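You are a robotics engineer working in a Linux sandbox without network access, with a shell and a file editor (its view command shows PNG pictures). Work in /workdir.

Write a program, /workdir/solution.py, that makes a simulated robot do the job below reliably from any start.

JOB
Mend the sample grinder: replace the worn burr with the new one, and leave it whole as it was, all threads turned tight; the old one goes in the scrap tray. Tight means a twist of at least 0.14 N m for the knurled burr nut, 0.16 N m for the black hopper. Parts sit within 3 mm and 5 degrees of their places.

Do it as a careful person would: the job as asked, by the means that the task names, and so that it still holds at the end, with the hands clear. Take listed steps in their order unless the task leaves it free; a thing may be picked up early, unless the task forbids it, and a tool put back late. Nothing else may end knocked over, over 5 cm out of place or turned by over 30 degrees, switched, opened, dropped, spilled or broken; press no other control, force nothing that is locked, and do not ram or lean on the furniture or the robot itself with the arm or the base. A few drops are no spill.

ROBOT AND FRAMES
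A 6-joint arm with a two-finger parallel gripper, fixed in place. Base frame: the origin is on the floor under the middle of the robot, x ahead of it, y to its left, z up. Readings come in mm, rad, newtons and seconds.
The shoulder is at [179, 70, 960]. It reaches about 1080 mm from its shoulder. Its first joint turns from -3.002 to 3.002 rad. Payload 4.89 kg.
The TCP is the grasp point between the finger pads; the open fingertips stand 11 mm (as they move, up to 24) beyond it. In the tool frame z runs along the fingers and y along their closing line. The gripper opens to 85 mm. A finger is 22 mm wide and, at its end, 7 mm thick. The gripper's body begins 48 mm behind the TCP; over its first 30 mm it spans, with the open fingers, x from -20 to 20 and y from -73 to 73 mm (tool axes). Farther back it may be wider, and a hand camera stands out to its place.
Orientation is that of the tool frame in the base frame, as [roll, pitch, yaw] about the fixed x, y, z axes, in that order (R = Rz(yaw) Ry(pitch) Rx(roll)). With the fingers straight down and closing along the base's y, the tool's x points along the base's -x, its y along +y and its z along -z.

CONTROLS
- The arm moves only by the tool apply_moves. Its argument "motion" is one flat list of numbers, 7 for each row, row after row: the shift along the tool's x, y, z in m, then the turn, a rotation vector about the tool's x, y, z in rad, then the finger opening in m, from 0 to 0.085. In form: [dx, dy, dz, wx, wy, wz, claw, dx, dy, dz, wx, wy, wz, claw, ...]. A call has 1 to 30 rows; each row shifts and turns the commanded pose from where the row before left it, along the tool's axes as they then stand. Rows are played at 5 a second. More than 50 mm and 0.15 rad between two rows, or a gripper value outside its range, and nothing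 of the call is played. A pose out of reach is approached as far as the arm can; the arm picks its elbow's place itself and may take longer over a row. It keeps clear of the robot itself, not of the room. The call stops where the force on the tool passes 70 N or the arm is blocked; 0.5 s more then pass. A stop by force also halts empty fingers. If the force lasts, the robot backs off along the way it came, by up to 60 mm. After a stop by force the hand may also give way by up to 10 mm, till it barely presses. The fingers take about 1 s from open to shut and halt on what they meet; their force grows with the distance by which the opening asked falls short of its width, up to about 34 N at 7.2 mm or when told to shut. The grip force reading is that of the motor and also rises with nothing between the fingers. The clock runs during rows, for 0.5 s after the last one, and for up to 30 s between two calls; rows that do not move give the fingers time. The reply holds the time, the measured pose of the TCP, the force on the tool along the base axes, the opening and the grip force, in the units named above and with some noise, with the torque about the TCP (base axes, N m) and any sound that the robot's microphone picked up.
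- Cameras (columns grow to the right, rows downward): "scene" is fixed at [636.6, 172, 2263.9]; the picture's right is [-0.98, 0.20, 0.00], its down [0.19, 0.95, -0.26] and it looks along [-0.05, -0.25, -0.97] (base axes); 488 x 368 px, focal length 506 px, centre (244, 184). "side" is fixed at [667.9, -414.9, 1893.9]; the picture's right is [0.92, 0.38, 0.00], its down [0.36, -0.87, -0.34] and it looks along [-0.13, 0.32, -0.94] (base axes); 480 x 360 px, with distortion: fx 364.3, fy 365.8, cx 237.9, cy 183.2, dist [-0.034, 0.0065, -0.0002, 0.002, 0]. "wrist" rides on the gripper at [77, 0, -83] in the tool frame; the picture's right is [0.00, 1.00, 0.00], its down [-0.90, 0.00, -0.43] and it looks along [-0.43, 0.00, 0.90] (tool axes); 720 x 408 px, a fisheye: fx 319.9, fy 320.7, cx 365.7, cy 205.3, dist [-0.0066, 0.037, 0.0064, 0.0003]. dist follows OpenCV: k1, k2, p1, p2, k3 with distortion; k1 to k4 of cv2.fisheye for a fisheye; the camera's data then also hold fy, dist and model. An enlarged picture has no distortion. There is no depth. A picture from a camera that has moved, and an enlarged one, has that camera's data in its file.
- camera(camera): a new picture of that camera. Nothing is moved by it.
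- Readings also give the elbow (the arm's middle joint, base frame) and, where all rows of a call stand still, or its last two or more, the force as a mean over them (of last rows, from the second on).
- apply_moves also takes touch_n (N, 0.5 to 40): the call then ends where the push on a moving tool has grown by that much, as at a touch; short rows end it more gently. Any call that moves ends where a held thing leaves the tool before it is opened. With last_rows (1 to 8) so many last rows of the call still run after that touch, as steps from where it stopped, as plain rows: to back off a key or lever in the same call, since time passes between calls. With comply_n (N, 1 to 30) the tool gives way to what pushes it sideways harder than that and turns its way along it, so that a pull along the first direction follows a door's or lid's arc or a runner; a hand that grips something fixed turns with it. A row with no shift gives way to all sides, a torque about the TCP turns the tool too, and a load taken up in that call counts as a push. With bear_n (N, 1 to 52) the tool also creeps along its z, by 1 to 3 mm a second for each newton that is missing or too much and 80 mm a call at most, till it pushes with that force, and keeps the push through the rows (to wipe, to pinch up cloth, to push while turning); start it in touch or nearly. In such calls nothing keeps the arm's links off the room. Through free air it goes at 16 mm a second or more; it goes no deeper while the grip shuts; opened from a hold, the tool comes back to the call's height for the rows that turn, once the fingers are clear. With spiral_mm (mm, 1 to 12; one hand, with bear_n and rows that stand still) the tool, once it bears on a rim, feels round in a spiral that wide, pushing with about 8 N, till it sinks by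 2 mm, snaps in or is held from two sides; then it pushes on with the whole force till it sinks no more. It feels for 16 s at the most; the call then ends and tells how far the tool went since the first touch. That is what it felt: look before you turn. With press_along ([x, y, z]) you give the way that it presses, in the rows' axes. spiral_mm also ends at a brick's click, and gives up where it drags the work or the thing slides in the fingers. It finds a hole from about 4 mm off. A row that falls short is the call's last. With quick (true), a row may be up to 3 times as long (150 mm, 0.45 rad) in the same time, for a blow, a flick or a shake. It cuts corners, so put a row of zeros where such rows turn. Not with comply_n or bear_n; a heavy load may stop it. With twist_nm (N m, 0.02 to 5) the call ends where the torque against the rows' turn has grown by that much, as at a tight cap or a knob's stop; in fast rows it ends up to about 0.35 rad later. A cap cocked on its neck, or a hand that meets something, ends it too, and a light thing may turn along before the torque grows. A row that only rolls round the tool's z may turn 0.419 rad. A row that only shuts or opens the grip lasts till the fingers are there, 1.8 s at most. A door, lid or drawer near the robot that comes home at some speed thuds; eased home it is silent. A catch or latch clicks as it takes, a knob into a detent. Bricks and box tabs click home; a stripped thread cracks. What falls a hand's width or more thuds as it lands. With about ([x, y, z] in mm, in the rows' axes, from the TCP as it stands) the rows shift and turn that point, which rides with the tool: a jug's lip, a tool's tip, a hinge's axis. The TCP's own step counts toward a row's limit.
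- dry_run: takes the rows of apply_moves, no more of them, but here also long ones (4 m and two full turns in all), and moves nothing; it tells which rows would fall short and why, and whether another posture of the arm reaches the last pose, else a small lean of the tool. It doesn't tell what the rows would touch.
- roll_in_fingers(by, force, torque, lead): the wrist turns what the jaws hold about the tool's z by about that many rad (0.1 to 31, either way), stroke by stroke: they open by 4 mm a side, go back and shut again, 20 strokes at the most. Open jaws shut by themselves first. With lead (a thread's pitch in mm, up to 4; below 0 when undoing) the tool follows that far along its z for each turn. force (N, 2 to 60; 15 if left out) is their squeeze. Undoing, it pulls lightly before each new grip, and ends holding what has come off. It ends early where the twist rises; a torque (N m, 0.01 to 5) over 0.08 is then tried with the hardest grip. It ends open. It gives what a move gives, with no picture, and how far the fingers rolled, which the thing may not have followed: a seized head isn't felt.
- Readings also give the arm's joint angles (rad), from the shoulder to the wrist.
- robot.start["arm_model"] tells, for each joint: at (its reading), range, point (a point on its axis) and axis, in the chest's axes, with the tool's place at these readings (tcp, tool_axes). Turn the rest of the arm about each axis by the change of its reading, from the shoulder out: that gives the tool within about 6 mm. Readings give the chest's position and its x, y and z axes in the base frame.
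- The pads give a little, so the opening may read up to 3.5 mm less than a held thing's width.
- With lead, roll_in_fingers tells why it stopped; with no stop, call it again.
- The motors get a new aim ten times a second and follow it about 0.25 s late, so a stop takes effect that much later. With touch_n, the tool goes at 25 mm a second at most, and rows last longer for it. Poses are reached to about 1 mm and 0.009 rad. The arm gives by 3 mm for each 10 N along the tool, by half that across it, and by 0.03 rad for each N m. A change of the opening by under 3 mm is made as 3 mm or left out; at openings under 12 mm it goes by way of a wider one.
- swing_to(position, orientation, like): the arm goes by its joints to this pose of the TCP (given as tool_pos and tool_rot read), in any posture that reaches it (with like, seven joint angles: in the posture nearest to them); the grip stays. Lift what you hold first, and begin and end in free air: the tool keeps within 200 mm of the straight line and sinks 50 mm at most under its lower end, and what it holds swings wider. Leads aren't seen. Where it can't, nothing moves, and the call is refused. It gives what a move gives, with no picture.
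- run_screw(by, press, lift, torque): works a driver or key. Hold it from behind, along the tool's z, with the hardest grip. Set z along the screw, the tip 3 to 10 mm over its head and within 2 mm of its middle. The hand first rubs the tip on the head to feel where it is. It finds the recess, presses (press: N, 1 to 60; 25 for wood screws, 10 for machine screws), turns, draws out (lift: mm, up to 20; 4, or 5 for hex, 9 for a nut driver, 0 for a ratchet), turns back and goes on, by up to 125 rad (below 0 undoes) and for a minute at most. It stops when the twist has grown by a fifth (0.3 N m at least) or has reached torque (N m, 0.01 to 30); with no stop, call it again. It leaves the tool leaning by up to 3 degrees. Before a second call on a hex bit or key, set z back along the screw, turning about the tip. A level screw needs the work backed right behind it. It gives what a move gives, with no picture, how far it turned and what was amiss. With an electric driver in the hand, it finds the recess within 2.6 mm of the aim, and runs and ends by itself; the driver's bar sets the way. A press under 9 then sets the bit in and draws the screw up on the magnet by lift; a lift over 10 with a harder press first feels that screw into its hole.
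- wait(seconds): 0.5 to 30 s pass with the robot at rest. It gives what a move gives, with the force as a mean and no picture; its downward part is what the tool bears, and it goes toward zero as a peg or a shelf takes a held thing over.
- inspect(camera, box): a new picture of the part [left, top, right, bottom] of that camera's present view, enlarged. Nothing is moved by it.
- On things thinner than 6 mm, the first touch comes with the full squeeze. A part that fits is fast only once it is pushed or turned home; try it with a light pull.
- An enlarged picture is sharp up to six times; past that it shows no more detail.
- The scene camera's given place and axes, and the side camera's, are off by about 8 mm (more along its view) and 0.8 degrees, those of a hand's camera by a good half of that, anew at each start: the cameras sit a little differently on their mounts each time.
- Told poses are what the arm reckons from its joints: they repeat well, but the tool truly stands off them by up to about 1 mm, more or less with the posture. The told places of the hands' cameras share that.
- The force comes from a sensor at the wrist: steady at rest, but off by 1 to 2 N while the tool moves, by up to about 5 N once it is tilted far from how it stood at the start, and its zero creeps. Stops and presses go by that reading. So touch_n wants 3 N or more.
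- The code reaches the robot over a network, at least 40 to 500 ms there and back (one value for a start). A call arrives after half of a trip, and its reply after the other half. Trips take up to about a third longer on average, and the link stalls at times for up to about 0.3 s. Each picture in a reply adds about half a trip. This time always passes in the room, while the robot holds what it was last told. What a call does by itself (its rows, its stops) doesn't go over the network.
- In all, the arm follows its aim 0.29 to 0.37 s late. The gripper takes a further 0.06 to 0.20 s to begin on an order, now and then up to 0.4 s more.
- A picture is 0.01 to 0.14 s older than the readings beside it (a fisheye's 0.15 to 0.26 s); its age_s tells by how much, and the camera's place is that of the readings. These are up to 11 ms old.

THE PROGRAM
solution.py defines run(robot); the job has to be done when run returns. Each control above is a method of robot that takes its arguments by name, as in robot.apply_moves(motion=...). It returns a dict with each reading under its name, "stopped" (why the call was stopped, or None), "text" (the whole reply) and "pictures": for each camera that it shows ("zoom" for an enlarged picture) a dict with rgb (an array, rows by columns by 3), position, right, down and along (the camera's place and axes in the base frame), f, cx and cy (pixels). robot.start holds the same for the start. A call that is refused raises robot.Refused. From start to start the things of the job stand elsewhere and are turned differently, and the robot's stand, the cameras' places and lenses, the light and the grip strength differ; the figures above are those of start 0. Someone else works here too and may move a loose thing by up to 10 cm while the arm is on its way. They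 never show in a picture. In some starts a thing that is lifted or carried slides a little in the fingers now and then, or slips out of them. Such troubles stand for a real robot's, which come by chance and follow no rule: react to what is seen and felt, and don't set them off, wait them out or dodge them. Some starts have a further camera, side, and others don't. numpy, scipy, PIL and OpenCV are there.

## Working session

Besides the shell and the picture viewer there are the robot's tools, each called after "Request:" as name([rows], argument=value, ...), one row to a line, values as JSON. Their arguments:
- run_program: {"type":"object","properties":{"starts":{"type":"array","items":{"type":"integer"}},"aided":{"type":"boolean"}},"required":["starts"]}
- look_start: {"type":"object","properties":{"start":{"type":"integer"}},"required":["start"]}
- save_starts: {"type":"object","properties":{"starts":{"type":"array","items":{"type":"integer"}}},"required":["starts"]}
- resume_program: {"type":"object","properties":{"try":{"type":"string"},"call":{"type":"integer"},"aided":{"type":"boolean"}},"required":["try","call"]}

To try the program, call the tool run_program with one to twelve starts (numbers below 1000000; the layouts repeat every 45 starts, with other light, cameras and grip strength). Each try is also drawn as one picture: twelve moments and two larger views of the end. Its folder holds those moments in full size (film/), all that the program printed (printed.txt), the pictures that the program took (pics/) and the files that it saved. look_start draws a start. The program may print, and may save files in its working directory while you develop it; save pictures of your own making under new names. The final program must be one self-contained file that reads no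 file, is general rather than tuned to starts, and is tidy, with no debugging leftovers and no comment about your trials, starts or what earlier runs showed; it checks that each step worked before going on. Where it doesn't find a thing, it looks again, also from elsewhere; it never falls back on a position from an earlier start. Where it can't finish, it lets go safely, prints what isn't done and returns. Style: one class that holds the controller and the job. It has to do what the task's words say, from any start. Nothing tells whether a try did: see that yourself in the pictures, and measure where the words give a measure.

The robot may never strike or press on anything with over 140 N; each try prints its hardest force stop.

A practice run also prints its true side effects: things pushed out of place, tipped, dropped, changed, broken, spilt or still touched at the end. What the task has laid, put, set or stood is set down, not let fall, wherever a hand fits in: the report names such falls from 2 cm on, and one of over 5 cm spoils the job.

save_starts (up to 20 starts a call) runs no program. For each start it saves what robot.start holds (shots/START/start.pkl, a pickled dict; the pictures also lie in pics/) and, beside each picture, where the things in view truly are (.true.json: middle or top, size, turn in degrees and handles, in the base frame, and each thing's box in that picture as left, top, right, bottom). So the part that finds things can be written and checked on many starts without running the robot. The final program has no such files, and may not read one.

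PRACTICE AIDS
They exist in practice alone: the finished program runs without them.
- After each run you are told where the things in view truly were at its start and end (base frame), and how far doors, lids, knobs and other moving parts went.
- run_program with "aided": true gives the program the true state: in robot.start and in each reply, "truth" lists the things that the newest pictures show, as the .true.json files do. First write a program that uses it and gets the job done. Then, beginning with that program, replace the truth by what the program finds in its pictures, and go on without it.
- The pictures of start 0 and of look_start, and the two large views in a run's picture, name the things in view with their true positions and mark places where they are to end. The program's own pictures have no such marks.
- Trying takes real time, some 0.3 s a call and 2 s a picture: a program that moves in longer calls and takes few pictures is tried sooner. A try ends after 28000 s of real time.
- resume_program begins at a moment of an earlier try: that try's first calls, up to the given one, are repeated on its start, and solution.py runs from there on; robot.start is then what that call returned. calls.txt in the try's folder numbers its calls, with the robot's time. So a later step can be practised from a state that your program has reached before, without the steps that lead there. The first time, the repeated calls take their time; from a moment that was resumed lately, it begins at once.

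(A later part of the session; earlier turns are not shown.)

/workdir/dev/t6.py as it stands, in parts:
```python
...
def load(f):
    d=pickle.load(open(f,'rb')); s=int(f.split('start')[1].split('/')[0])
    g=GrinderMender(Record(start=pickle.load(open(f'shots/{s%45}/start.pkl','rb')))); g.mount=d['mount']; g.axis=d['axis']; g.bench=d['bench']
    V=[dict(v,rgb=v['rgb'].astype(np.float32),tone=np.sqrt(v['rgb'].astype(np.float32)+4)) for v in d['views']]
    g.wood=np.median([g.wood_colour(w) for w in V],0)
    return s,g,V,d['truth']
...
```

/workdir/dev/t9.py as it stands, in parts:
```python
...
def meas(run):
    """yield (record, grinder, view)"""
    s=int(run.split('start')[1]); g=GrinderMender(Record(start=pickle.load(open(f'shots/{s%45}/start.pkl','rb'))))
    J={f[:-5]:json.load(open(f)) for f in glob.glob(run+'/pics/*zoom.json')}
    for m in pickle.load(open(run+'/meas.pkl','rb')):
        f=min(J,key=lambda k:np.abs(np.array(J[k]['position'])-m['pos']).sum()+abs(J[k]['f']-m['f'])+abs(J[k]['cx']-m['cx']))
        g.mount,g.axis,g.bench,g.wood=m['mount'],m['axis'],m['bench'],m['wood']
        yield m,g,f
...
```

```bash
cd /workdir && sed -n 760,1190p dev/main.py
```

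```text
    def shove(self, name, lie):
        """Push a toppled part along its own axis toward the roomier side, with shut fingers."""
        part = PARTS[name]
        middle = self.on_bench(self.middle(name, lie), part.outer + 20)
        options = []
        for way in self.unit(lie.normal * [[1, 1, 0], [-1, -1, 0]]):
            goal = self.on_bench(middle + 90 * way)
            cramped = (max(30 - self.room(name, goal), 0) + max(90 - self.inland(goal), 0)) ** 2
            for twist in np.linspace(-2.8, 2.8, 15):
                for lean in (0, .3, -.3):
                    rotation = self.leaning(middle, twist, (0, lean))
                    poses = [(middle + (run - part.height / 2) * way + 16 * (-UP - rotation[:, 2]), rotation)
                             for run in (-28, 25, 78)]
                    options.append((3 * cramped + sum(self.awkwardness(pose, 0, name) for pose in poses), poses))
        start, _, end = min(options, key=lambda option: option[0])[1]
        self.claw = 0.
        self.travel(start[0] - (2 * part.outer + 20) * start[1][:, 2], start[1])
        if not self.feel(*start, 5.):
            self.feel(*end, 8.)
            self.places[name] = self.on_bench(middle + self.aim[0] - start[0])
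        self.glide((self.aim[0] - (2 * part.outer + 20) * start[1][:, 2], start[1]), pace=15.)

    def turn_over(self, name, lie):
        """Pick up a toppled part and lay it down more nearly upright; or shove it, where grasps have failed."""
        middle = self.middle(name, lie)
        others = [miss for miss in self.misses if np.linalg.norm((miss[0] - middle)[:2]) > 40]
        if len(self.misses) - len(others) >= 2 and abs(lie.normal[2]) < .5 and not self.at_grinder(middle):
            self.misses = others
            return self.shove(name, lie)
        grasp = self.toppled_grasp(name, lie)
        position, rotation = grasp.pose
        self.claw = grasp.claw
        self.grasp(name, position, rotation, 45, grasp.width)
        normal = lie.normal @ rotation
        normal = rotation @ self.unit(normal * [1, abs(normal[1]) > .5, 1])
        self.take_hold(name, middle - PARTS[name].height / 2 * normal, normal)
        self.rise(25)
        return self.lay_down()

    def lay_down(self):
        """Turn the held part as far toward upright as the hand can lean, and let it settle on a free spot."""
        name = self.held
        x, y, z = self.hold.normal
        lean = np.clip(np.arctan2(x, -z), *LEANS) * (abs(y) < .5)
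        options = []
        for rank, spot in enumerate(self.free_spots(name)):
            for twist in np.linspace(-2.8, 2.8, 21):
                rotation = self.leaning(spot, twist, (0, lean))
                rims = self.hold.rims @ rotation.T
                pose = spot - np.r_[rims[:, :2].mean(0), rims[:, 2].min()], rotation
                options.append((self.awkwardness(pose, self.claw + 25, name) + 40 * rank, pose, spot))
        _, (position, rotation), spot = min(options, key=lambda option: option[0])
        self.travel(position + 26 * UP, rotation)
        if not self.feel(position - 12 * UP, rotation) or self.aim[0][2] > position[2] + 17:
            self.rule_out(spot)
            raise InterruptedError(f'the {name} could not be laid down')
        self.release(name)
        self.places[name] = self.spots[name] = spot
        self.fallen.add(name)
        if name == 'nut':
            self.nut_normal = rotation @ self.hold.normal
        self.glide((self.aim[0] - 20 * rotation[:, 2] + 10 * UP, rotation), pace=8.)
        self.rise(2 * PARTS[name].outer + 25)

    # ---- The bench

    @staticmethod
    def hue(rgb):
        """Redness, yellowness and brightness on a logarithmic scale."""
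        red, green, blue = np.moveaxis(np.log(rgb + 6), -1, 0)
        return np.stack([red - green, green - blue, red], -1)

    def wood_colour(self, view):
        points = self.grid(self.axis, 300, 4)
        rgb, seen = self.sample(view, points)
        hue = self.hue(rgb)[seen & (np.linalg.norm(points - self.axis, axis=-1) > 90)]
        hue = hue[hue[:, 2] > np.percentile(hue[:, 2], 90) - .9]
        warmth = hue[:, 0] + hue[:, 1]
        return np.median(hue[np.abs(warmth - np.percentile(warmth, 85)) < .12], 0)

    def woodiness(self, views, points, glare=0.):
        """How much each point looks like bare bench in at least one of the views (0 to 1)."""
        best = 0
        for view in views:
            rgb, seen = self.sample(view, points)
            red, yellow, bright = np.moveaxis(self.hue(rgb) - self.wood, -1, 0)
            paleness = np.maximum(-(red + yellow) - glare * np.clip(2.5 * bright + .25, 0, 1), red + yellow)
            darkness = np.minimum(bright + .7, 0)
            unlike = np.linalg.norm([np.maximum(paleness, 0) / .27, (red - yellow) / .25, darkness / .45], axis=0)
            best = np.maximum(best, np.clip(1.5 - unlike, 0, 1) * seen)
        return best.astype(np.float32)

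    def match_pattern(self, points, reach, angles, rate):
        """The best pose of a pattern. rate scores every place, given the pattern's axes and a grid in these."""
        offsets = self.grid(0, reach, points[0, 1, 0] - points[0, 0, 0])
        best = Record(score=-np.inf)
        for angle in angles:
            axes = Rotation.from_rotvec(angle * UP).as_matrix()
            score = rate(axes, *np.moveaxis(offsets @ axes, -1, 0)[:2])
            if score.max() > best.score:
                centre = points[np.unravel_index(score.argmax(), score.shape)]
                best = Record(score=score.max(), centre=centre, axes=axes)
        return best

    @staticmethod
    def mean_over(layer, mask):
        return cv2.filter2D(layer, -1, (mask / mask.sum()).astype(np.float32), borderType=cv2.BORDER_CONSTANT)

    def spot_tray(self, views, centre, search):
        """The tray: a rectangular rim with wood around it and none inside."""
        points = self.grid(self.on_bench(centre, TRAY.height), search + 80, 2.5)
        wood = self.woodiness(views, points)
        edges = [self.seen_edges(view, points) for view in views]

        def rate(axes, x, y):
            x, y = np.abs(x) - TRAY.length / 2, np.abs(y) - TRAY.width / 2
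            outside = np.maximum(x, y)
            rim = np.exp(-.5 * (outside / 2.5) ** 2)
            pattern = rim / rim.sum() * np.sign(x - y) * complex(*axes[:2, 0]) ** 2
            outline = np.sort([self.agreement(layer, pattern) for layer in edges], 0)[-2:].mean(0)
            return outline + .4 * (self.mean_over(wood, np.abs(outside - 10) < 6) - self.mean_over(wood, outside < 0))

        tray = self.match_pattern(points, 85, np.arange(0, np.pi, .1), rate)
        self.note('tray', tray.score)
        return tray if tray.score > .86 else None

    def spot_card(self, views):
        """The front edge of the instruction card, which stands like a tent and faces the grinder."""
        points = self.grid(self.axis, 480, 6)
        wood = self.woodiness(views, points)
        samples = [self.sample(view, points) for view in views]
        bright = np.max([self.hue(rgb)[..., 2] * seen for rgb, seen in samples], 0)
        paper = ((1 - wood) * np.clip(2.5 * (bright - self.wood[2]) + 1.5, 0, 1)).astype(np.float32)

        def rate(axes, x, y):
            along, behind, _ = np.moveaxis((self.axis - points) @ axes, -1, 0)
            middle, ends = np.abs(x) <= 205, np.abs(np.abs(x) - 230) <= 15
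            score = (self.mean_over(wood, middle & (np.abs(y + 10) <= 10))
                     + self.mean_over(paper, middle & (np.abs(y - 10) <= 10))
                     + self.mean_over(paper, middle & (np.abs(y - 60) <= 40)) / 2
                     - self.mean_over(paper, ends & (np.abs(y - 10) <= 10)) / 3)
            return score * (np.abs(along) < 260) * (behind < -50)

        card = self.match_pattern(points, 260, np.arange(0, 2 * np.pi, .04), rate)
        return card if card.score > 1.2 else None

    def spot_loose(self, views, name):
        """Likely feet of a part anywhere on the bench: where two views show its face at the same place."""
        part = PARTS[name]
        points = self.grid(self.on_bench(self.axis, part.height), 480, 1.3)
        score = np.sort([self.roundness(view, part.radii, points) for view in views], 0)[-2:].mean(0)
        return [self.on_bench(point) for point in self.peaks(score * self.accessible(points), points, 4, 30, .45)]

    def accessible(self, points):
        """Which points are within reach on the bench, and neither under the card nor behind it."""
        free = (np.linalg.norm((points - self.base)[..., :2], axis=-1) < 1000) & (self.inland(points) > -15)
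        if self.card is not None:
            along, behind, _ = np.moveaxis((points - self.card.centre) @ self.card.axes, -1, 0)
            free &= behind < np.where(np.abs(along) < 215, 0, 70)
        return free

    def inland(self, points):
        """How far points are from the edge of the bench."""
        return -(points[..., :2] @ self.chart.edges[:, :2].T + self.chart.edges[:, 2]).max(-1)

    def vacant(self, points, name, margin):
        """Which points are not taken by another part that is known to be on the bench."""
        free = np.ones(points.shape[:-1], bool)
        for other, foot in self.places.items():
            if other != name:
                free &= np.linalg.norm((points - foot)[..., :2], axis=-1) > PARTS[other].outer + margin
        return free

    def survey(self, stations):
        """Plain pictures of the bench from high up; a station is an offset from the grinder and a twist."""
        views = []
        for x, y, twist in stations:
            self.travel(*self.vantage(self.axis + [x, y, 0], twist, (20, 0, 340)))
            views.append(self.snapshot())
        return views

    def chart_bench(self, views):
        """Map the bench's edges, and how far each point is from anything that is not bare wood."""
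        points = self.grid(self.axis, 480, 4)
        _, patches = cv2.connectedComponents((cv2.medianBlur(self.woodiness(views, points), 3) > .95).astype(np.uint8))
        bare = (patches > 0) & (np.bincount(patches.ravel())[patches] > 900)
        room = 4 * cv2.distanceTransform(np.pad(bare, 1).astype(np.uint8), cv2.DIST_L2, 5)[1:-1, 1:-1]
        corners = [points[room > 20][:, None] + self.circle(20, 0), self.axis + self.circle(60, 0)]
        if self.card is not None:
            corners.append(self.card.centre + [[-200, 400, 0], [200, 400, 0]] @ self.card.axes.T)
        outline = ConvexHull(np.vstack([group.reshape(-1, 3) for group in corners])[:, :2])
        self.chart = Record(points=points[::3, ::3].reshape(-1, 3), room=room[::3, ::3].ravel(),
                            edges=outline.equations)

    def wide_survey(self):
        return self.survey([(-150, 120, -1.5), (-150, -40, 1.), (180, -40, 1.), (180, 120, -1.5)])

    def find_tray(self):
        """Look at the tray where it was, and over the whole bench if it is not there."""
        for attempt, twist in enumerate((0., 1.3, -1.3, 0.)):
            if self.tray is None or attempt >= 2:
                self.tray = self.spot_tray(self.wide_survey(), self.axis, 420) or self.tray
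            if self.tray is not None:
                tray = self.spot_tray([self.look_down(self.tray.centre, twist, (25, 0, 170))], self.tray.centre, 130)
                if tray is not None:
                    self.tray = tray
                    return
        raise RuntimeError('the scrap tray was not found')

    def look_down(self, target, twist, in_tool):
        """A plain picture from above, which also serves to keep track of the parts."""
        self.travel(*self.vantage(target, twist, in_tool))
        view = self.snapshot()
        self.track_parts(view)
        return view

    def track_parts(self, view):
        """Note the new place of each part on the bench that a picture shows to have been moved."""
        for name, foot in self.places.items():
            if name in self.fallen or self.at_grinder(foot) or self.off_tray(foot) < 0:
                continue
            guesses = self.spot_faces(view, name, self.on_bench(foot), 130)
            if all(np.linalg.norm((guess - foot)[:2]) > 8 for guess in guesses):
                moved = self.confirm(name, [guess for guess in guesses if self.vacant(guess, name, 0)])
                if moved is not None:
                    self.places[name], self.bumps = moved, []

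    def confirm(self, name, guesses):
        """The measured foot of a part that stands on the bench at one of the guesses, or None."""
        for guess in guesses:
            sight = self.measure(name, guess) if self.accessible(guess) else None
            if sight is not None and -8 < sight.foot[2] - self.bench < 13:
                return self.standing(name, sight)
        return None

    def look_for(self, name, near):
        """Look from above for a part that stands on the bench near a place. Returns its foot and normal, or None."""
        view = self.look_down(self.on_bench(near, PARTS[name].height), 0., (20, 0, 160))
        foot = self.confirm(name, self.spot_faces(view, name, self.on_bench(near), 130))
        return None if foot is None else Record(foot=foot, normal=UP)

    def standing(self, name, sight):
        """A measured part's foot: on the bench, unless it is clearly on top of something."""
        height = sight.foot[2] - self.bench
        return self.levelled(name, sight, height if height > 5 else 0)

    def locate(self, name):
        """A loose part's foot and normal: sought where it was, where the bench has changed, then anywhere."""
        def places():
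            if name in self.places:
                yield self.places[name]
            yield from self.changes(name)
            yield from self.spot_loose(self.wide_survey(), name)

        for place in places():
            lie = self.look_for(name, place)
            if name in self.fallen and lie is not None:
                lie = self.examine(name, lie.foot)
            lie = lie or self.examine(name, place)
            if lie is not None:
                if name == 'nut' and lie.normal @ self.nut_normal < 0:
                    lie = self.reverse(name, lie)
                self.places[name] = np.r_[self.middle(name, lie)[:2], lie.foot[2]]
                return lie
        raise InterruptedError(f'the {name} was not found on the bench')

    def find_loose(self, name):
        """Find a part on the bench, and stand it up if it has toppled."""
        for _ in range(6):
            self.claw = 85.
            lie = self.locate(name)
            if lie.normal[2] > .95:
                return
            self.turn_over(name, lie)
        raise InterruptedError(f'the {name} does not stand up')

    def room(self, name, points):
        """How far a part at each point would be from the tray, the grinder and the other parts."""
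        room = self.off_tray(points) - 8
        for x, y, radius, height in self.obstacles(name):
            room = np.minimum(room, np.hypot(points[..., 0] - x, points[..., 1] - y) - radius - .15 * height)
        return room - PARTS[name].outer

    def free_spots(self, name):
        """Places to put a part aside, the best first: roomy, near the grinder and far from the bench's edges."""
        points = self.chart.points
        room = np.minimum(self.chart.room - PARTS[name].outer, self.room(name, points))
        reach = np.linalg.norm((points - self.base)[:, :2], axis=1)
        score = (np.minimum(room, 40) - .15 * np.linalg.norm(points - self.axis, axis=1)
                 + .3 * np.minimum(self.inland(points), 260) - .3 * np.maximum(reach - 740, 0))
        score[(room < 5) | (reach > 820) | ~self.accessible(points)] = -np.inf
        spots = self.peaks(score, points, 14, 30, -np.inf)
        if not spots:
            raise RuntimeError(f'there is no room for the {name}')
        merit = [score[np.linalg.norm(points - spot, axis=1).argmin()]
                 - np.sqrt(self.best_grasp(name, spot, 0., (0,))[0]) for spot in spots]
        return [spots[index] for index in np.argsort(merit)[::-1]]

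    def rule_out(self, spot):
        self.chart.room[np.linalg.norm(self.chart.points - spot, axis=1) < 50] = 0

    def find_spot(self, name):
        """Reserve for a part a spot that is seen to be bare, or else the one that looks most so."""
        radius = PARTS[name].outer + 8
        looks = []
        for twist in (0., 1.5):
            for spot in self.free_spots(name)[:4]:
                points = self.grid(spot, radius + 8, 2)
                wood = self.woodiness([self.look_down(spot, twist, (45, 0, 180))], points, glare=.4)
                bare = np.percentile(cv2.blur(wood, (9, 9))[np.linalg.norm(points - spot, axis=-1) < radius], 2)
                self.note('bare', bare)
                looks.append((bare - (self.room(name, spot) < 5), spot))
                merit, self.spots[name] = max(looks, key=lambda look: look[0])
                if merit > .6:
                    return

    # ---- The grinder

    def spot_grinders(self, view):
        """Likely places of the grinder: a dark hopper on a light body over a dark plate."""
        origin, axes = self.camera_pose(view)
        points = self.grid(origin + axes[2] * (self.bench - origin[2]) / axes[2, 2], 500, 6)
        level = cv2.GaussianBlur(np.log(view['rgb'].mean(-1) + 2), (0, 0), .7)
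        low, high = np.percentile(level, [3, 97])
        view = dict(view, level=np.clip((level - low) / (high - low), 0, 1).astype(np.float32))
        toward = self.unit((origin - points) * [1, 1, 0])

        def light(offsets):
            return np.array([self.sample(view, points + offset, 'level')[0] for offset in offsets])

        hopper = light(np.vstack([self.circle(22, height) for height in (150, 185, 218)])).mean(0)
        body = light([47 * (np.cos(angle) * toward + np.sin(angle) * np.cross(UP, toward)) + height * UP
                      for angle in np.linspace(-1.4, 1.4, 7) for height in (105, 125)]).mean(0)
        rim = light(self.circle(88, 8, 24))
        plate = np.mean([np.roll(rim, shift, 0) for shift in (-2, -1, 1, 2)], 0).min(0)
        score = (1.5 * body - hopper - .5 * plate) * self.sample(view, points + 130 * UP)[1]
        score[np.linalg.norm(points - self.base, axis=-1) > 950] = 0
        return self.peaks(score, points, 2, 70, .5)

    def find_grinder(self):
        """Find the grinder with the fixed cameras and confirm it by the nut inside the hopper."""
        nut = PARTS['nut']
        cameras = [camera for camera in ('scene', 'side') if camera in self.robot.start['pictures']]
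        self.rise(max(self.bench + 340 - self.aim[0][2], 0), 40)
        for twist in (0., 1.5, -1.5):
            for camera in cameras + ['wrist']:
                for place in self.spot_grinders(self.snapshot(camera)):
                    self.travel(*self.vantage(self.on_bench(place, nut.seat), twist, (65, 0, 175)))
                    for guess in self.spot_faces(self.snapshot(), 'nut', self.on_bench(place, nut.seat), 70):
                        sight = self.measure('nut', guess, lifts=range(-45, 46, 15))
                        if sight is not None and abs(sight.foot[2] - guess[2]) < 60:
                            self.bench = sight.foot[2] - nut.seat
                            self.axis = self.on_bench(sight.foot)
                            return
        raise RuntimeError('the grinder was not found')

    def calibrate(self, sights, nut_top, certainty):
        """Solve for the wrist camera's true mount and the nut's place from several sights of the nut."""
        def misfit(state):
            errors = [state[:6] / [5, 5, 12, .01, .01, .01], [(state[8] - nut_top) / certainty, (state[9] - 1) / .01]]
            for view, seen in sights:
                origin, axes = self.camera_pose(view, state[:6])
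                expected = axes @ (state[6:9] - origin)
                distance = np.linalg.norm(expected)
                errors += [(expected - self.unit(seen) * distance) / .15, [distance - state[9] * np.linalg.norm(seen)]]
            return np.concatenate(errors)

        start = np.r_[self.mount, self.axis[:2], nut_top, 1]
        scales = [1, 1, 1, .005, .005, .005, 1, 1, 1, .01]
        state = least_squares(misfit, start, loss='soft_l1', f_scale=2, x_scale=scales).x
        self.mount = state[:6]
        self.bench = state[8] - PARTS['nut'].seat - PARTS['nut'].height
        self.axis = self.on_bench(state[6:9])
        return np.median(np.abs(misfit(state)[8:]))

    def study_grinder(self):
        """Circle over the grinder to calibrate the camera, and touch the hopper for the heights.

        Returns the plain pictures of the bench that were taken on the way.
        """
        nut, hopper = PARTS['nut'], PARTS['hopper']
        sights, views = [], []
        self.claw = 85.
        for twist, in_tool in ((2.35, (40, 0, 185)), (.8, (60, 45, 185)), (-.8, (45, 0, 185)), (-2.35, (60, -45, 185)),
                               (-2.35, (35, 0, 95)), (-.8, (80, 0, 90)), (.8, (35, 0, 90))):
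            foot = self.on_bench(self.axis, nut.seat)
            self.travel(*self.vantage(foot + nut.height * UP, twist, in_tool))
            if len(views) < 4:
                views.append(self.snapshot())
            sight = self.measure('nut', foot, 14, (-12, 0, 12))
            if sight is not None:
                sights.append((sight.view, self.camera_pose(sight.view)[1] @ (sight.centre - sight.origin)))
                self.calibrate(sights, foot[2] + nut.height, 15)
        if len(sights) < 5:
            raise InterruptedError('the nut was not seen from enough sides')
        rim = hopper.seat + hopper.height
        self.claw = 50.
        rotation = self.orient(self.heading(self.axis))
        self.travel(self.on_bench(self.axis, rim + 48), rotation)
        if not self.feel(self.on_bench(self.axis, rim - 10), rotation, 3.5):
            raise InterruptedError("the hopper's rim was not felt")
        position, rotation = self.tool_pose()
        rim_height = position[2] - 20.7 * np.linalg.norm(rotation[2, 2]) - 11 * np.hypot(*rotation[:2, 2])
        self.rise(15)
        if self.calibrate(sights, rim_height - rim + nut.seat + nut.height, .2) > 2:
            raise InterruptedError('the sights of the nut do not agree')
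        return views

    def look_at_grinder(self, twist=None):
        """Measure the grinder's axis afresh."""
        name = 'nut' if 'nut' in self.stack else 'neck'
        part = PARTS[name]
        distance = self.headroom() - part.seat
        first = self.twist() if twist is None else twist
        for twist, extra in ((first, 0), (first, 90), (first - np.copysign(1.6, first), 90)):
            foot = self.on_bench(self.axis, part.seat)
            view = self.look_down(foot, twist, (66, 0, distance + extra))
            for guess in self.spot_faces(view, name, foot, 130) if extra else [foot]:
                sight = self.measure(name, guess)
                if sight is not None and abs(sight.foot[2] - foot[2]) < 12:
                    self.axis = self.on_bench(self.levelled(name, sight, part.seat))
                    return
        raise InterruptedError('the grinder was not seen')

    def look_on_grinder(self, name):
        """The height of a part's foot if it is on the grinder's axis, else None; and whether it is home."""
        part = PARTS[name]
        foot = self.on_bench(self.axis, part.seat)
        top = max(self.stack_height(), part.seat + part.height + 12)
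        wide, on_shaft = part.outer > 20, 'burr' in name
```

```bash
cd /workdir && sed -n 1190,1620p dev/main.py
```

```text
        wide, on_shaft = part.outer > 20, 'burr' in name
        first, height = self.twist(), None
        for twist in (first, first - np.copysign(1.4, first)):
            self.travel(*self.vantage(foot, twist, (30, 0, top - part.seat + 36)))
            sight = self.measure(name, foot, 2.5, free_tilt=wide, on_shaft=on_shaft)
            if (sight is not None and abs(sight.foot[2] - foot[2]) < (2.7 if wide else 6)
                    and sight.normal[2] > np.cos(.06)
                    and np.linalg.norm((self.levelled(name, sight, part.seat) - foot)[:2]) < 2):
                return part.seat, True
            # The bare shaft's collar would pass for a burr that sits too high.
            sight = None if on_shaft else self.measure(name, foot, 10, (0, 6, 12, 24, 36), free_tilt=wide)
            if (sight is not None and -6 < sight.foot[2] - foot[2] < 60
                    and np.linalg.norm((sight.foot - foot)[:2]) < .4 * part.outer):
                height = max(sight.foot[2] - self.bench, part.seat)
        return height, False

    # ---- Handling

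    def grasp_pose(self, name, foot, twist, lean=0.):
        rotation = self.leaning(foot, twist, (0, lean))
        tips = foot + (PARTS[name].grip - 22 + 12 * abs(np.sin(lean))) * UP
        return tips - (22 - 8 * abs(np.sin(lean))) * rotation[:, 2], rotation

    def awkwardness(self, pose, claw, ignore):
        """The cost of a pose that is near the things around, folds the arm up, is out of reach or has failed before."""
        last, _, _, normal = self.wrist_joints(*pose)
        folded = min(np.hypot(*(last - self.base)[:2]) - 330, 0) ** 2 + 600 * (pose[1][:, 2] @ normal) ** 4
        failed = sum((pose[1][:, 1] @ rotation[:, 1]) ** 8 + np.exp(-4 * np.sum((pose[1] - rotation) ** 2))
                     for position, rotation in self.misses if np.linalg.norm(pose[0] - position) < 30)
        return (self.crowding(*pose, claw, ignore) + folded + 3000 * failed
                + 40000 * np.linalg.norm(self.within_reach(*pose)[1] - pose[1]))

    def best_grasp(self, name, foot, handy, leans=(0, .08, -.08, .16, -.16, .3, -.3)):
        """The cost and pose of the grasp that keeps best clear of the things around, near a handy twist."""
        options = []
        for twist in np.linspace(-2.8, 2.8, 15):
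            for lean in leans:
                pose = self.grasp_pose(name, foot, twist, lean)
                cost = self.awkwardness(pose, PARTS[name].width + 16, name)
                options.append((cost + 15 * (twist - handy) ** 2 + 3000 * abs(lean), pose))
        return min(options, key=lambda option: option[0])

    def take_hold(self, name, foot, normal=UP):
        """Note that a part in the given pose now goes with the tool."""
        position, rotation = self.tool_pose()
        rims = foot + self.rims(name, normal).reshape(-1, 3)
        self.held, self.hold = name, Record(foot=(foot - position) @ rotation, normal=normal @ rotation,
                                            rims=(rims - position) @ rotation)
        self.places.pop(name, None)
        self.stack.pop(name, None)
        self.fallen.discard(name)

    def look_in_hand(self):
        """Measure how the part really sits between the fingers, slid or tilted. Returns whether it was seen."""
        position, rotation = self.tool_pose()
        foot, normal = position + rotation @ self.hold.foot, rotation @ self.hold.normal
        tilted = [Rotation.from_rotvec(angle * rotation[:, 1]).apply(normal)
                  for angle in (0, .12, -.12, .24, -.24, .36, -.36)]
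        sight = self.measure(self.held, foot, 6, range(6, -SLIDE - 2, -2), tilted, True)
        if sight is None:
            return False
        sight = self.measure(self.held, sight.foot, 4, (0,), [sight.normal], True) or sight
        # The distance is the least certain part of a sight, so a small change of height is hardly a slide.
        ray, sunk = sight.centre - sight.origin, foot[2] - sight.foot[2]
        self.take_hold(self.held, sight.foot + (abs(sunk) < 2) * .6 * sunk * ray / ray[2], sight.normal)
        return True

    def carry_pose(self, foot, twist):
        """The tool's pose that has the held part upright with its foot at the given place."""
        rotation = self.orient(self.heading(foot) + twist)
        rotation = Rotation.from_rotvec(self.swing(rotation @ self.hold.normal, UP)).as_matrix() @ rotation
        return foot - rotation @ self.hold.foot, rotation

    def held_foot(self):
        position, rotation = self.tool_pose()
        return position + rotation @ self.hold.foot

    def grasp(self, name, position, rotation, distance, width=None):
        """Bring the open fingers around a loose part, feeling their way along the last stretch, and grip it."""
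        while self.gaps(position - distance * rotation[:, 2], rotation, ignore=name).min() < 3 and distance < 220:
            distance += 20
        self.travel(position - distance * rotation[:, 2], rotation)
        try:
            if self.feel(position, rotation, 5.) and np.linalg.norm(self.aim[0] - position) > 4:
                raise InterruptedError(f'the fingers met something on their way to the {name}')
            self.grip(name, width)
        except InterruptedError:
            self.misses.append((position, rotation))
            raise

    def pick(self, name):
        """Pick up a part from the bench."""
        part = PARTS[name]
        self.find_loose(name)
        foot = self.places[name]
        position, rotation = self.best_grasp(name, foot - part.sink * UP, (.8, -.8, 2., -2.)[self.retries % 4])[1]
        self.claw = min(part.width + 20, 85)
        distance = part.height - part.grip + part.sink + 38
        self.travel(position - distance * rotation[:, 2], rotation)
        sight = self.measure(name, foot, 12)
        if sight is None:
            raise InterruptedError(f'the {name} is no longer where it was')
        self.places[name] = self.standing(name, sight)
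        self.spots.setdefault(name, self.places[name])
        self.grasp(name, position + self.places[name] - foot, rotation, distance)
        self.take_hold(name, self.places[name])
        self.rise(20)

    def set_down(self, foot, twist, slack=7):
        """Lower the held part onto a level place and let go. Returns False if it lands on something else."""
        name = self.held
        self.travel(*self.carry_pose(foot + SLIDE * UP, twist))
        self.look_in_hand()
        touched = self.feel(*self.carry_pose(foot - 8 * UP, twist))
        if self.held_foot()[2] > foot[2] + slack:
            self.look_in_hand()
        landed = self.held_foot()
        if not touched or landed[2] > foot[2] + slack:
            self.rise(35)
            return False
        self.release(name)
        self.places[name] = np.r_[landed[:2], foot[2]]
        self.rise(PARTS[name].height - PARTS[name].grip + 40, 25)
        return True

    def put_aside(self):
        """Stand the held part on its spot, or on another if that is taken."""
        name = self.held
        for slack in (7, 15, 40):
            if name not in self.spots or self.room(name, self.spots[name]) < 5:
                self.find_spot(name)
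            spot = self.spots[name]
            pose = self.best_grasp(name, spot, self.twist(), (0,))[1]
            if self.set_down(spot, self.yaw_and_lean(*pose)[0] - self.heading(spot), slack):
                return
            self.rule_out(self.spots.pop(name))
        raise InterruptedError(f'the {name} could not be set down')

    def put_in_tray(self):
        foot = self.on_bench(self.tray.centre, TRAY.floor)
        twists = np.linspace(-2.4, 2.4, 17)
        poses = [self.within_reach(*self.carry_pose(foot, twist)) for twist in twists]
        costs = [self.crowding(*pose, 50) + 15 * (twist - self.twist()) ** 2 for twist, pose in zip(twists, poses)]
        if not self.set_down(foot, twists[np.argmin(costs)]):
            raise InterruptedError('the worn burr did not reach the floor of the tray')

    def lies_in_tray(self, name):
        self.claw = 85.
        self.find_tray()
        floor = self.on_bench(self.tray.centre, TRAY.floor)
        sight = self.measure(name, floor, 45)
        lie = Record(foot=self.levelled(name, sight, TRAY.floor), normal=UP) if sight else self.examine(name, floor)
        if lie is None:
            return False
        middle = self.middle(name, lie)
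        self.places[name] = self.on_bench(middle, TRAY.floor)
        return self.off_tray(middle) < -8 and middle[2] < floor[2] + 20

    # ---- Threads and fits

    def reach_for(self, name, twist):
        """Bring the open fingers around a part on the grinder and grip it."""
        part = PARTS[name]
        position, rotation = self.grasp_pose(name, self.on_bench(self.axis, self.stack[name]), twist)
        self.claw = part.width + 18
        self.travel(self.on_bench(position, self.stack_height() + 34), rotation)
        if self.feel(position, rotation, 5.) and self.aim[0][2] > position[2] + 3:
            raise InterruptedError(f'the fingers met something on their way to the {name}')
        self.grip(name)

    def wind_back(self, name, twist):
        """Let go of a part on its thread and turn the open fingers back, centred on the axis."""
        self.release(name)
        self.roll(self.twist() - twist)
        self.glide(self.grasp_pose(name, self.on_bench(self.axis, self.stack[name]), twist))

    def regrip(self, name, twist):
        self.wind_back(name, twist)
        self.grip(name)

    def turn(self, name, angle, pace=.4, **options):
        """Turn a gripped part on its thread and keep track of its height. Returns the reason for a stop."""
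        part = PARTS[name]
        before = self.twist()
        stopped = self.roll(angle, part.pitch, pace, **options)
        height = self.stack[name] + (self.twist() - before) * part.pitch / (2 * np.pi)
        self.stack[name] = np.clip(height, part.seat, part.seat + part.thread + .5)
        return stopped

    def unscrew(self, name):
        """Turn a gripped part until a light pull lifts it."""
        part = PARTS[name]
        for _ in range(int(part.thread / part.pitch * np.pi / STROKE) + 7):
            self.turn(name, -2 * STROKE, twist_nm=.45)
            if self.stack[name] > part.seat + part.thread and not self.feel(self.aim[0] + 7 * UP, self.aim[1], 5.):
                return
            self.regrip(name, -STROKE)
        raise InterruptedError(f'the {name} does not come off')

    def tighten(self, name):
        """Turn a seated part in small steps to its torque. Returns the most that two readings in a row showed."""
        part = PARTS[name]
        self.wind_back(name, 1.)
        zero = np.mean([self.robot.wait(seconds=.5)['ft_torque'][2] for _ in range(3)])
        self.grip(name)
        last = reached = firm_steps = 0
        for _ in range(32):
            self.roll(np.clip(.75 * (part.torque - max(last, reached)), .03, .07))
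            torque = self.reading['ft_torque'][2] - zero
            self.note('torque', torque)
            last, reached = torque, max(reached, min(last, torque))
            firm_steps += torque > part.tight + .04
            if reached >= part.torque or firm_steps > 6:
                break
        return reached

    def screw_on(self, name):
        """Run a gripped part down its thread and tighten it. Fingers that slip early get further passes."""
        part = PARTS[name]
        torques = []
        for _ in range(int(part.thread / part.pitch * np.pi / STROKE) + 7):
            near = self.stack[name] - part.seat < part.pitch + 1
            if self.turn(name, self.twist() + STROKE, .15 if near else .35, twist_nm=.08):
                self.note('stop at', self.stack[name] - part.seat)
                if self.stack[name] - part.seat > 2.5:
                    self.regrip(name, 1.)
                    if self.turn(name, 1., .08, twist_nm=.1):
                        raise InterruptedError(f'the {name} binds before it is home')
                else:
                    torques.append(self.tighten(name))
                    if max(torques) >= part.tight + .045 * (len(torques) < 3):
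                        return
            self.regrip(name, STROKE)
        raise InterruptedError(f'the {name} does not come tight')

    def insert(self, name, twist):
        """Lower the held part over the shaft until it rests on its seat or on the start of its thread."""
        part = PARTS[name]
        position, rotation = self.carry_pose(self.on_bench(self.axis, part.seat - 4), twist)
        self.glide(self.carry_pose(self.on_bench(self.axis, self.stack_height() + 4), twist), pace=5., rest=1)
        searches = 0
        for _ in range(14):
            before = self.held_foot()[2]
            self.feel(position, rotation)
            if self.held_foot()[2] < self.bench + part.seat + part.thread + part.sink + 1.8:
                return
            if before - self.held_foot()[2] < .7:
                searches += 1
                if searches > 2:
                    break
                self.play(self.pause(4), bear_n=8, spiral_mm=2 * searches + 1)
                self.aim = self.tool_pose()[0], self.aim[1]
            position = np.r_[(self.tool_pose()[0] + .12 * np.array(self.reading['contact_force']))[:2], position[2]]
        raise InterruptedError(f'the {name} does not go on')

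    # ---- The job

    def prepare(self):
        """Find the grinder, the tray, the new burr and room to put parts aside."""
        self.find_grinder()
        views = self.study_grinder()
        self.claw = 85.
        views += self.survey([(170, 60, 0.), (-130, 90, 0.)])
        self.first_views = views
        self.wood = np.median([self.wood_colour(view) for view in views], 0)
        self.card = self.spot_card(views) or self.spot_card(views + self.wide_survey())
        self.tray = self.spot_tray(views, self.axis, 420) or self.tray
        self.chart_bench(views)
        if self.tray is None:
            self.find_tray()
        for place in self.spot_loose(views, 'new burr'):
            lie = self.look_for('new burr', place)
            if lie is not None:
                self.places['new burr'] = lie.foot
                return
        self.find_loose('new burr')

    def lift_off(self, name):
        """Take a part off the grinder."""
        part = PARTS[name]
        twist = -STROKE if part.thread else 0.
        self.look_at_grinder(twist)
        try:
            self.reach_for(name, twist)
            if part.thread:
                self.unscrew(name)
        except InterruptedError:
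            self.lose(name, self.axis)
            raise
        self.take_hold(name, self.tool_pose()[0] - part.grip * UP)
        self.rise(max(self.bench + self.stack_height() + SLIDE - self.held_foot()[2], 3), 10)

    def search_grinder(self, name):
        """See whether a lost part sits on the grinder's axis, and take it down if it lies there in another way."""
        self.claw = 85.
        height, _ = self.look_on_grinder(name)
        lie = self.examine(name, self.axis, range(132, 183, 3)) if height is None else None
        if lie is not None and lie.normal[2] ** 2 > .95 and np.hypot(*(lie.foot - self.axis)[:2]) < 4:
            if lie.normal[2] > 0 or name == 'nut':
                height = max(self.middle(name, lie)[2] - PARTS[name].height / 2 - self.bench, PARTS[name].seat)
        if height is not None:
            self.stack[name] = height
            del self.places[name]
        elif lie is not None:
            self.turn_over(name, lie)

    def fetch(self, name):
        """Get a part into the hand from wherever it is."""
        if self.held and self.held_askew():
            self.lay_down()
        if name in self.places and self.at_grinder(self.places[name]):
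            self.search_grinder(name)
        if name in self.stack:
            self.lift_off(name)
        elif self.held != name:
            self.pick(name)
        if name == 'nut':
            self.nut_normal = UP

    def remove(self, name):
        if name not in self.spots:
            self.find_spot(name)
        self.fetch(name)
        self.put_aside()

    def discard(self, name):
        if name in self.places and self.lies_in_tray(name):
            return
        self.find_tray()
        self.fetch(name)
        self.put_in_tray()
        if not self.lies_in_tray(name):
            raise InterruptedError(f'the {name} was not seen in the tray')

    def held_within(self, offset, tilt):
        """Whether the held part is no farther off the tool's axis and tilted no more than given."""
        x, y, z = self.hold.foot
        return np.hypot(x, y) < offset and -self.hold.normal[2] > np.cos(tilt) and -6 < z - PARTS[self.held].grip < 9

    def held_askew(self):
        return -self.hold.normal[2] < np.cos(.4)

    def fit(self, name):
        part = PARTS[name]
        if self.held or not self.retries:
            self.look_at_grinder()
        self.fetch(name)
        twist = max(self.twist(), 0.) if part.thread else self.twist()
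        self.travel(*self.carry_pose(self.on_bench(self.axis, self.stack_height() + SLIDE), twist))
        if not (self.look_in_hand() and self.held_within(9, .3)):
            self.put_aside()
            raise InterruptedError(f'the {name} sat badly in the fingers')
        self.insert(name, twist)
        if name == 'nut' and self.held_foot()[2] < self.bench + part.seat + 3:
            # Both ends of the nut look alike, but only its foot takes the thread.
            self.rise(24, 8)
            self.nut_normal = -UP
            self.put_aside()
            raise InterruptedError('the nut is upside down')
        self.stack[name] = self.held_foot()[2] - self.bench
        centred = self.held_within(1.3, .025)
        self.held = None
        if part.thread:
            if not centred:
                self.regrip(name, STROKE)
            self.screw_on(name)
        elif part.sink:
            self.rise(max(self.bench + part.seat + part.grip + .5 - self.aim[0][2], 0))
        self.release(name)
        self.rise(45, 20)
        height, home = self.look_on_grinder(name)
        if height is None:
            self.lose(name, self.axis)
        else:
            self.stack[name] = height
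        if not home:
            raise InterruptedError(f'the {name} does not sit well')

    def clear_hand(self):
        """After a mishap, open empty fingers and lift the tool clear."""
        if not self.held:
            self.set_claw(min(self.reading['opening'] + 20, 85))
        self.rise(max(self.bench + self.headroom() - self.aim[0][2], 5))

    def let_go(self):
        """Leave a held part on the bench, or else on whatever is below it, and lift the open hand clear."""
        with suppress(*self.troubles):
            if self.held:
                self.clear_hand()
                if self.held_askew():
                    self.lay_down()
                else:
                    self.put_aside()
        with suppress(*self.troubles):
            if self.held:
                self.feel(self.on_bench(self.aim[0]), self.aim[1])
                self.release(self.held)
        with suppress(*self.troubles):
            self.clear_hand()

    def attempt(self, step, *arguments):
        self.bumps = []
        for self.retries in range(ATTEMPTS):
            try:
                if self.retries:
                    self.clear_hand()
                    self.track_parts(self.snapshot())
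                return step(*arguments)
            except InterruptedError as trouble:
                print(f'Setback: {trouble}.')
        raise RuntimeError('a step failed again and again')

    def run(self):
        steps = [('find the things', self.prepare)]
        steps += [(f'take off the {name}', self.remove, name) for name in ('hopper', 'ring', 'nut')]
        steps += [('put the worn burr in the tray', self.discard, 'worn burr')]
        steps += [(f'fit the {name}', self.fit, name) for name in ('new burr', 'nut', 'ring', 'hopper')]
        steps += [('check the tray', self.discard, 'worn burr')]
        try:
            while steps:
                self.attempt(*steps[0][1:])
                steps.pop(0)
            print('The grinder is mended.')
        except self.troubles as trouble:
            print(f'Giving up: {trouble}. Not done: {", ".join(step[0] for step in steps)}.')
        self.let_go()


def run(robot):
    GrinderMender(robot).run()
```

```bash
cd /workdir && cat dev/wrap.py && cat dev/ed.py && ls && ls -d tries/* | tail -15
```

```text
# ---------------- dev logging
import time, pickle
NAMES={'hopper':'black hopper','ring':'red cutting ring','nut':'knurled burr nut','worn burr':'worn burr','new burr':'new burr'}
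f1=lambda v,n=1:'('+' '.join(f'{x:.{n}f}' for x in np.ravel(v))+')'
class Spy:
    def __init__(s,r): s.r=r; s.start=r.start; s.Refused=r.Refused; s.truth={}; s.n=0; s.t=0; s.log=open('log.txt','w'); s.keep(r.start)
    def keep(s,rep):
        s.t=rep.get('t',s.t)
        for t in rep.get('truth') or []:
            old=s.truth.get(t['name']); s.truth[t['name']]=t
        return rep
    def say(s,*a): print(f'{s.n:4d} {s.t:6.1f}',*a,file=s.log,flush=True)
    def __getattr__(s,k):
        def call(**kw):
            s.n+=1; rep=s.keep(getattr(s.r,k)(**kw))
            extra=[x for x in rep['text'].split('\n') if x.split(':')[0] not in ('t','tool_pos','tool_rot','contact_force','ft_torque','opening','grip_force','joint angles','elbow','chest position','chest axes','mean force',"joints allow a turn about the tool's z of")] if k=='apply_moves' else []
            extra=[x for x in extra if not x.startswith('stops so far')]
            if extra: s.say('   ~',{a:b for a,b in kw.items() if a!='motion'},' | '.join(extra).split('; the commanded')[0][:200].replace('the force on the tool changed by as much as was asked','touch'),'p',f1(rep['tool_pos']),'F',f1(rep['contact_force']),'op',rep['opening'])
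            return rep
        return call
class Dbg(GrinderMender):
    meas=[]
    def tr(s,name):
        t=s.robot.truth.get(NAMES.get(name,'red cutting ring' if 0 else ''))
        return t
    def note(s,name,*a):
        if len(a)<3: return s.robot.say('   .',name,f1(a,3))
        r,q,view,c,n=a; t=s.tr(name); e=''
        if t: e='err'+f1(c-PARTS[name].height/2*n-t['centre'])+f' truetilt {t["tilt"]}'
        elif s.axis is not None: e='vs axis'+f1(c-s.on_bench(s.axis,PARTS[name].seat+PARTS[name].height))
        col=''
        if s.wood is not None:
            h=s.hue(s.sample(view,c+s.circle(np.mean(PARTS[name].radii),0,24)[None])[0][0])-s.wood; col=f1(np.median(h,0)[:2],2)+str(s.colour_fits(view,name,c,n))
        s.meas.append(dict(n=s.robot.n,name=name,r=r,q=q,c=c,normal=n,pos=view['position'],f=view['f'],cx=view['cx'],truth=t,held=s.held,pose=s.tool_pose(),mount=s.mount,axis=s.axis,bench=s.bench,wood=s.wood)); pickle.dump(s.meas,open('meas.pkl','wb'))
        s.robot.say(f'   m {name} r={r:.2f} q={q:.2f} c={f1(c)} n={f1(np.degrees(n[:2]))}',e,col)
    def note_lie(s,name,near,floors,views,lie):
        t=s.tr(name); c=lie.foot+PARTS[name].height/2*lie.normal
        s.robot.say(f'   lie {name} score {lie.score:.2f} c={f1(c)} n={f1(lie.normal,2)} tilt {np.degrees(np.arccos(lie.normal[2])):.0f}',t and f'err {f1(c-t["centre"])} truetilt {t["tilt"]} yaw {t["yaw"]}')
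        pickle.dump(dict(name=name,near=near,floors=floors,views=slim(views),mount=s.mount,axis=s.axis,bench=s.bench,wood=s.wood,truth=t,lie=vars(lie)),open(f'lie{s.robot.n:04d}.pkl','wb'))
def slim(views): return [{k:(v.astype(np.uint8) if k=='rgb' else v) for k,v in w.items() if k!='tone'} for w in views]
def traced(k,after=None):
    def f(s,*a,**kw):
        s.robot.say('>',k,*[x if isinstance(x,str) else f1(x) for x in a if isinstance(x,(str,float,int,np.ndarray))])
        try: r=getattr(GrinderMender,k)(s,*a,**kw)
        except Exception as e:
            s.robot.say('!',k,repr(e)); raise
        if after: s.robot.say('<',k,after(s,r))
        return r
    setattr(Dbg,k,f)
for k in 'search_grinder lose remove discard turn_over shove lay_down changes find_spot fit pick put_aside put_in_tray set_down unscrew tighten screw_on find_loose wide_survey clear_hand'.split(): traced(k)
traced('study_grinder',lambda s,r:f'mount {f1(s.mount[:3])} {f1(np.degrees(s.mount[3:]),2)} axis {f1(s.axis)}')
traced('prepare',lambda s,r:f'card {s.card and (f1(s.card.centre),f1(s.card.axes[:2,1],2),round(float(s.card.score),2))} true {s.robot.truth.get("grinder leaflet",{}).get("centre")} tray {f1(s.tray.centre)} {s.tray.score:.2f} true {s.robot.truth.get("scrap",{}).get("top")}')
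traced('find_tray',lambda s,r:f'tray {f1(s.tray.centre)} {s.tray.score:.2f} true {s.robot.truth.get("scrap",{}).get("top")}')
traced('look_at_grinder',lambda s,r:f'axis {f1(s.axis)}')
traced('look_in_hand',lambda s,r:f'{r} foot {f1(s.hold.foot)} n {f1(np.degrees(s.hold.normal[:2]))}')
traced('insert',lambda s,r:f'foot-axis {f1(s.held_foot()-s.axis)} F {f1(s.reading["contact_force"])} aimerr {f1(s.tool_pose()[0]-s.aim[0])}')
def _roll(s,a,*b,**kw):
    r=GrinderMender.roll(s,a,*b,**kw)
    if kw: s.robot.say(f'   roll {a:.1f} p-axis {f1(s.tool_pose()[0]-s.axis)} F {f1(s.reading["contact_force"])} Tz {s.reading["ft_torque"][2]} op {s.reading["opening"]} gf {s.reading["grip_force"]}')
    return r
Dbg.roll=_roll
def _down(s,*a):
    old={k:v.copy() for k,v in s.places.items()}; r=GrinderMender.track_parts(s,*a)
    for k,v in old.items():
        if np.linalg.norm(s.places[k]-v)>0: s.robot.say('TRACK',k,f1(v),'->',f1(s.places[k]),'true',(s.tr(k) or {}).get('centre'))
    return r
Dbg.track_parts=_down
def _card(s,views):
    pickle.dump(dict(views=[{k:(v.astype(np.uint8) if k=='rgb' else v) for k,v in w.items() if k!='tone'} for w in views],mount=s.mount,axis=s.axis,bench=s.bench,truth=s.robot.truth),open('survey.pkl','wb'))
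    return GrinderMender.spot_card(s,views)
Dbg.spot_card=_card
def run(robot):
    spy=Spy(robot); d=Dbg(spy); d.run(); import resource; spy.say('cpu',round(time.process_time()),'MB',resource.getrusage(0).ru_maxrss//1024)
import re
class Ed:
    def __init__(s,f='/workdir/dev/main.py'): s.f=f; s.s=open(f).read()
    def rep(s,a,b,n=1):
        assert s.s.count(a)>=1 and (not n or s.s.count(a)==n),(a,s.s.count(a)); s.s=s.s.replace(a,b)
    def span(s,name):
        m=re.search(r'    def '+name+r'\(.*?(?=\n\n    (def |@|# ----)|\n\n\ndef run)',s.s,re.S); assert m,name; return m
    def method(s,name,body): m=s.span(name); s.s=s.s[:m.start()]+body.strip('\n')+s.s[m.end():]
    def after(s,name,body): m=s.span(name); s.s=s.s[:m.end()]+'\n\n'+body.strip('\n')+s.s[m.end():]
    def drop(s,name): m=s.span(name); s.s=s.s[:m.start()]+s.s[m.end()+2:]
    def save(s): open(s.f,'w').write(s.s)
build.sh
dev
final.sh
m.png
m2.png
m_scene.png
mk.sh
mont.py
mont2.py
pics
runs
shots
show_true.py
solution.py
start0ls: cannot access 'tries/*': No such file or directory
```

```bash
cd /workdir && ls runs | tail -30; python3 - <<'E'
import pickle,glob,numpy as np,collections
rows=collections.defaultdict(list)
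for f in glob.glob('runs/03[1-6]*/**/meas.pkl',recursive=True):
    for m in pickle.load(open(f,'rb')):
        if m['held'] or m['axis'] is None or m['truth'] is None or m['name']=='neck': continue
        H={'hopper':85,'ring':32,'nut':15,'worn burr':24,'new burr':24}[m['name']]
        foot=m['c']-H*m['normal']
        if not -8<foot[2]-m['bench']<13: continue
        if m['r']<=.45 or m['q']<=.7: continue
        err=np.linalg.norm((m['c']-H/2*m['normal']-m['truth']['centre'])[:2])
        rows[m['name'],err<4].append((round(m['q'],2),round(m['r'],2),f.split('/')[1]))
for k,v in sorted(rows.items()):
    print(k,len(v),sorted(v)[:6] if k[1] else sorted(v)[-8:])
E
```

```text
032_start76
033_start115
034_start116
034_start117
034_start118
034_start119
034_start120
034_start121
034_start135
034_start136
035_start116
035_start117
035_start118
035_start119
035_start120
035_start121
035_start135
035_start136
036_start137
036_start138
036_start139
036_start140
036_start141
036_start142
036_start143
036_start144
036_start145
036_start146
036_start147
036_start148
('hopper', np.False_) 3 [(np.float64(0.72), np.float32(0.54), '036_start143'), (np.float64(0.73), np.float32(0.58), '036_start143'), (np.float64(0.75), np.float32(0.62), '036_start142')]
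('hopper', np.True_) 120 [(np.float64(0.9), np.float32(0.62), '034_start135'), (np.float64(0.93), np.float32(0.79), '034_start117'), (np.float64(0.95), np.float32(0.81), '036_start146'), (np.float64(0.95), np.float32(0.83), '032_start107'), (np.float64(0.96), np.float32(0.8), '036_start140'), (np.float64(0.96), np.float32(0.81), '034_start135')]
('new burr', np.False_) 3 [(np.float64(0.94), np.float32(0.89), '036_start138'), (np.float64(0.95), np.float32(0.9), '031_start14'), (np.float64(0.98), np.float32(0.95), '036_start138')]
('new burr', np.True_) 174 [(np.float64(0.98), np.float32(0.79), '035_start116'), (np.float64(0.99), np.float32(0.73), '032_start112'), (np.float64(0.99), np.float32(0.75), '032_start108'), (np.float64(0.99), np.float32(0.77), '035_start119'), (np.float64(0.99), np.float32(0.78), '031_start14'), (np.float64(0.99), np.float32(0.78), '031_start65')]
('nut', np.True_) 114 [(np.float64(0.82), np.float32(0.62), '032_start112'), (np.float64(0.95), np.float32(0.79), '031_start69'), (np.float64(0.95), np.float32(0.84), '035_start120'), (np.float64(0.95), np.float32(0.86), '032_start112'), (np.float64(0.97), np.float32(0.83), '036_start141'), (np.float64(0.97), np.float32(0.84), '032_start107')]
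('ring', np.True_) 103 [(np.float64(0.98), np.float32(0.95), '036_start138'), (np.float64(0.99), np.float32(0.93), '035_start119'), (np.float64(0.99), np.float32(0.93), '036_start139'), (np.float64(0.99), np.float32(0.94), '031_start69'), (np.float64(0.99), np.float32(0.94), '031_start73'), (np.float64(0.99), np.float32(0.94), '032_start114')]
('worn burr', np.True_) 101 [(np.float64(0.9), np.float32(0.91), '034_start120'), (np.float64(0.91), np.float32(0.9), '035_start120'), (np.float64(0.91), np.float32(0.9), '035_start120'), (np.float64(0.91), np.float32(0.91), '036_start141'), (np.float64(0.91), np.float32(0.91), '036_start141'), (np.float64(0.92), np.float32(0.84), '036_start142')]
```

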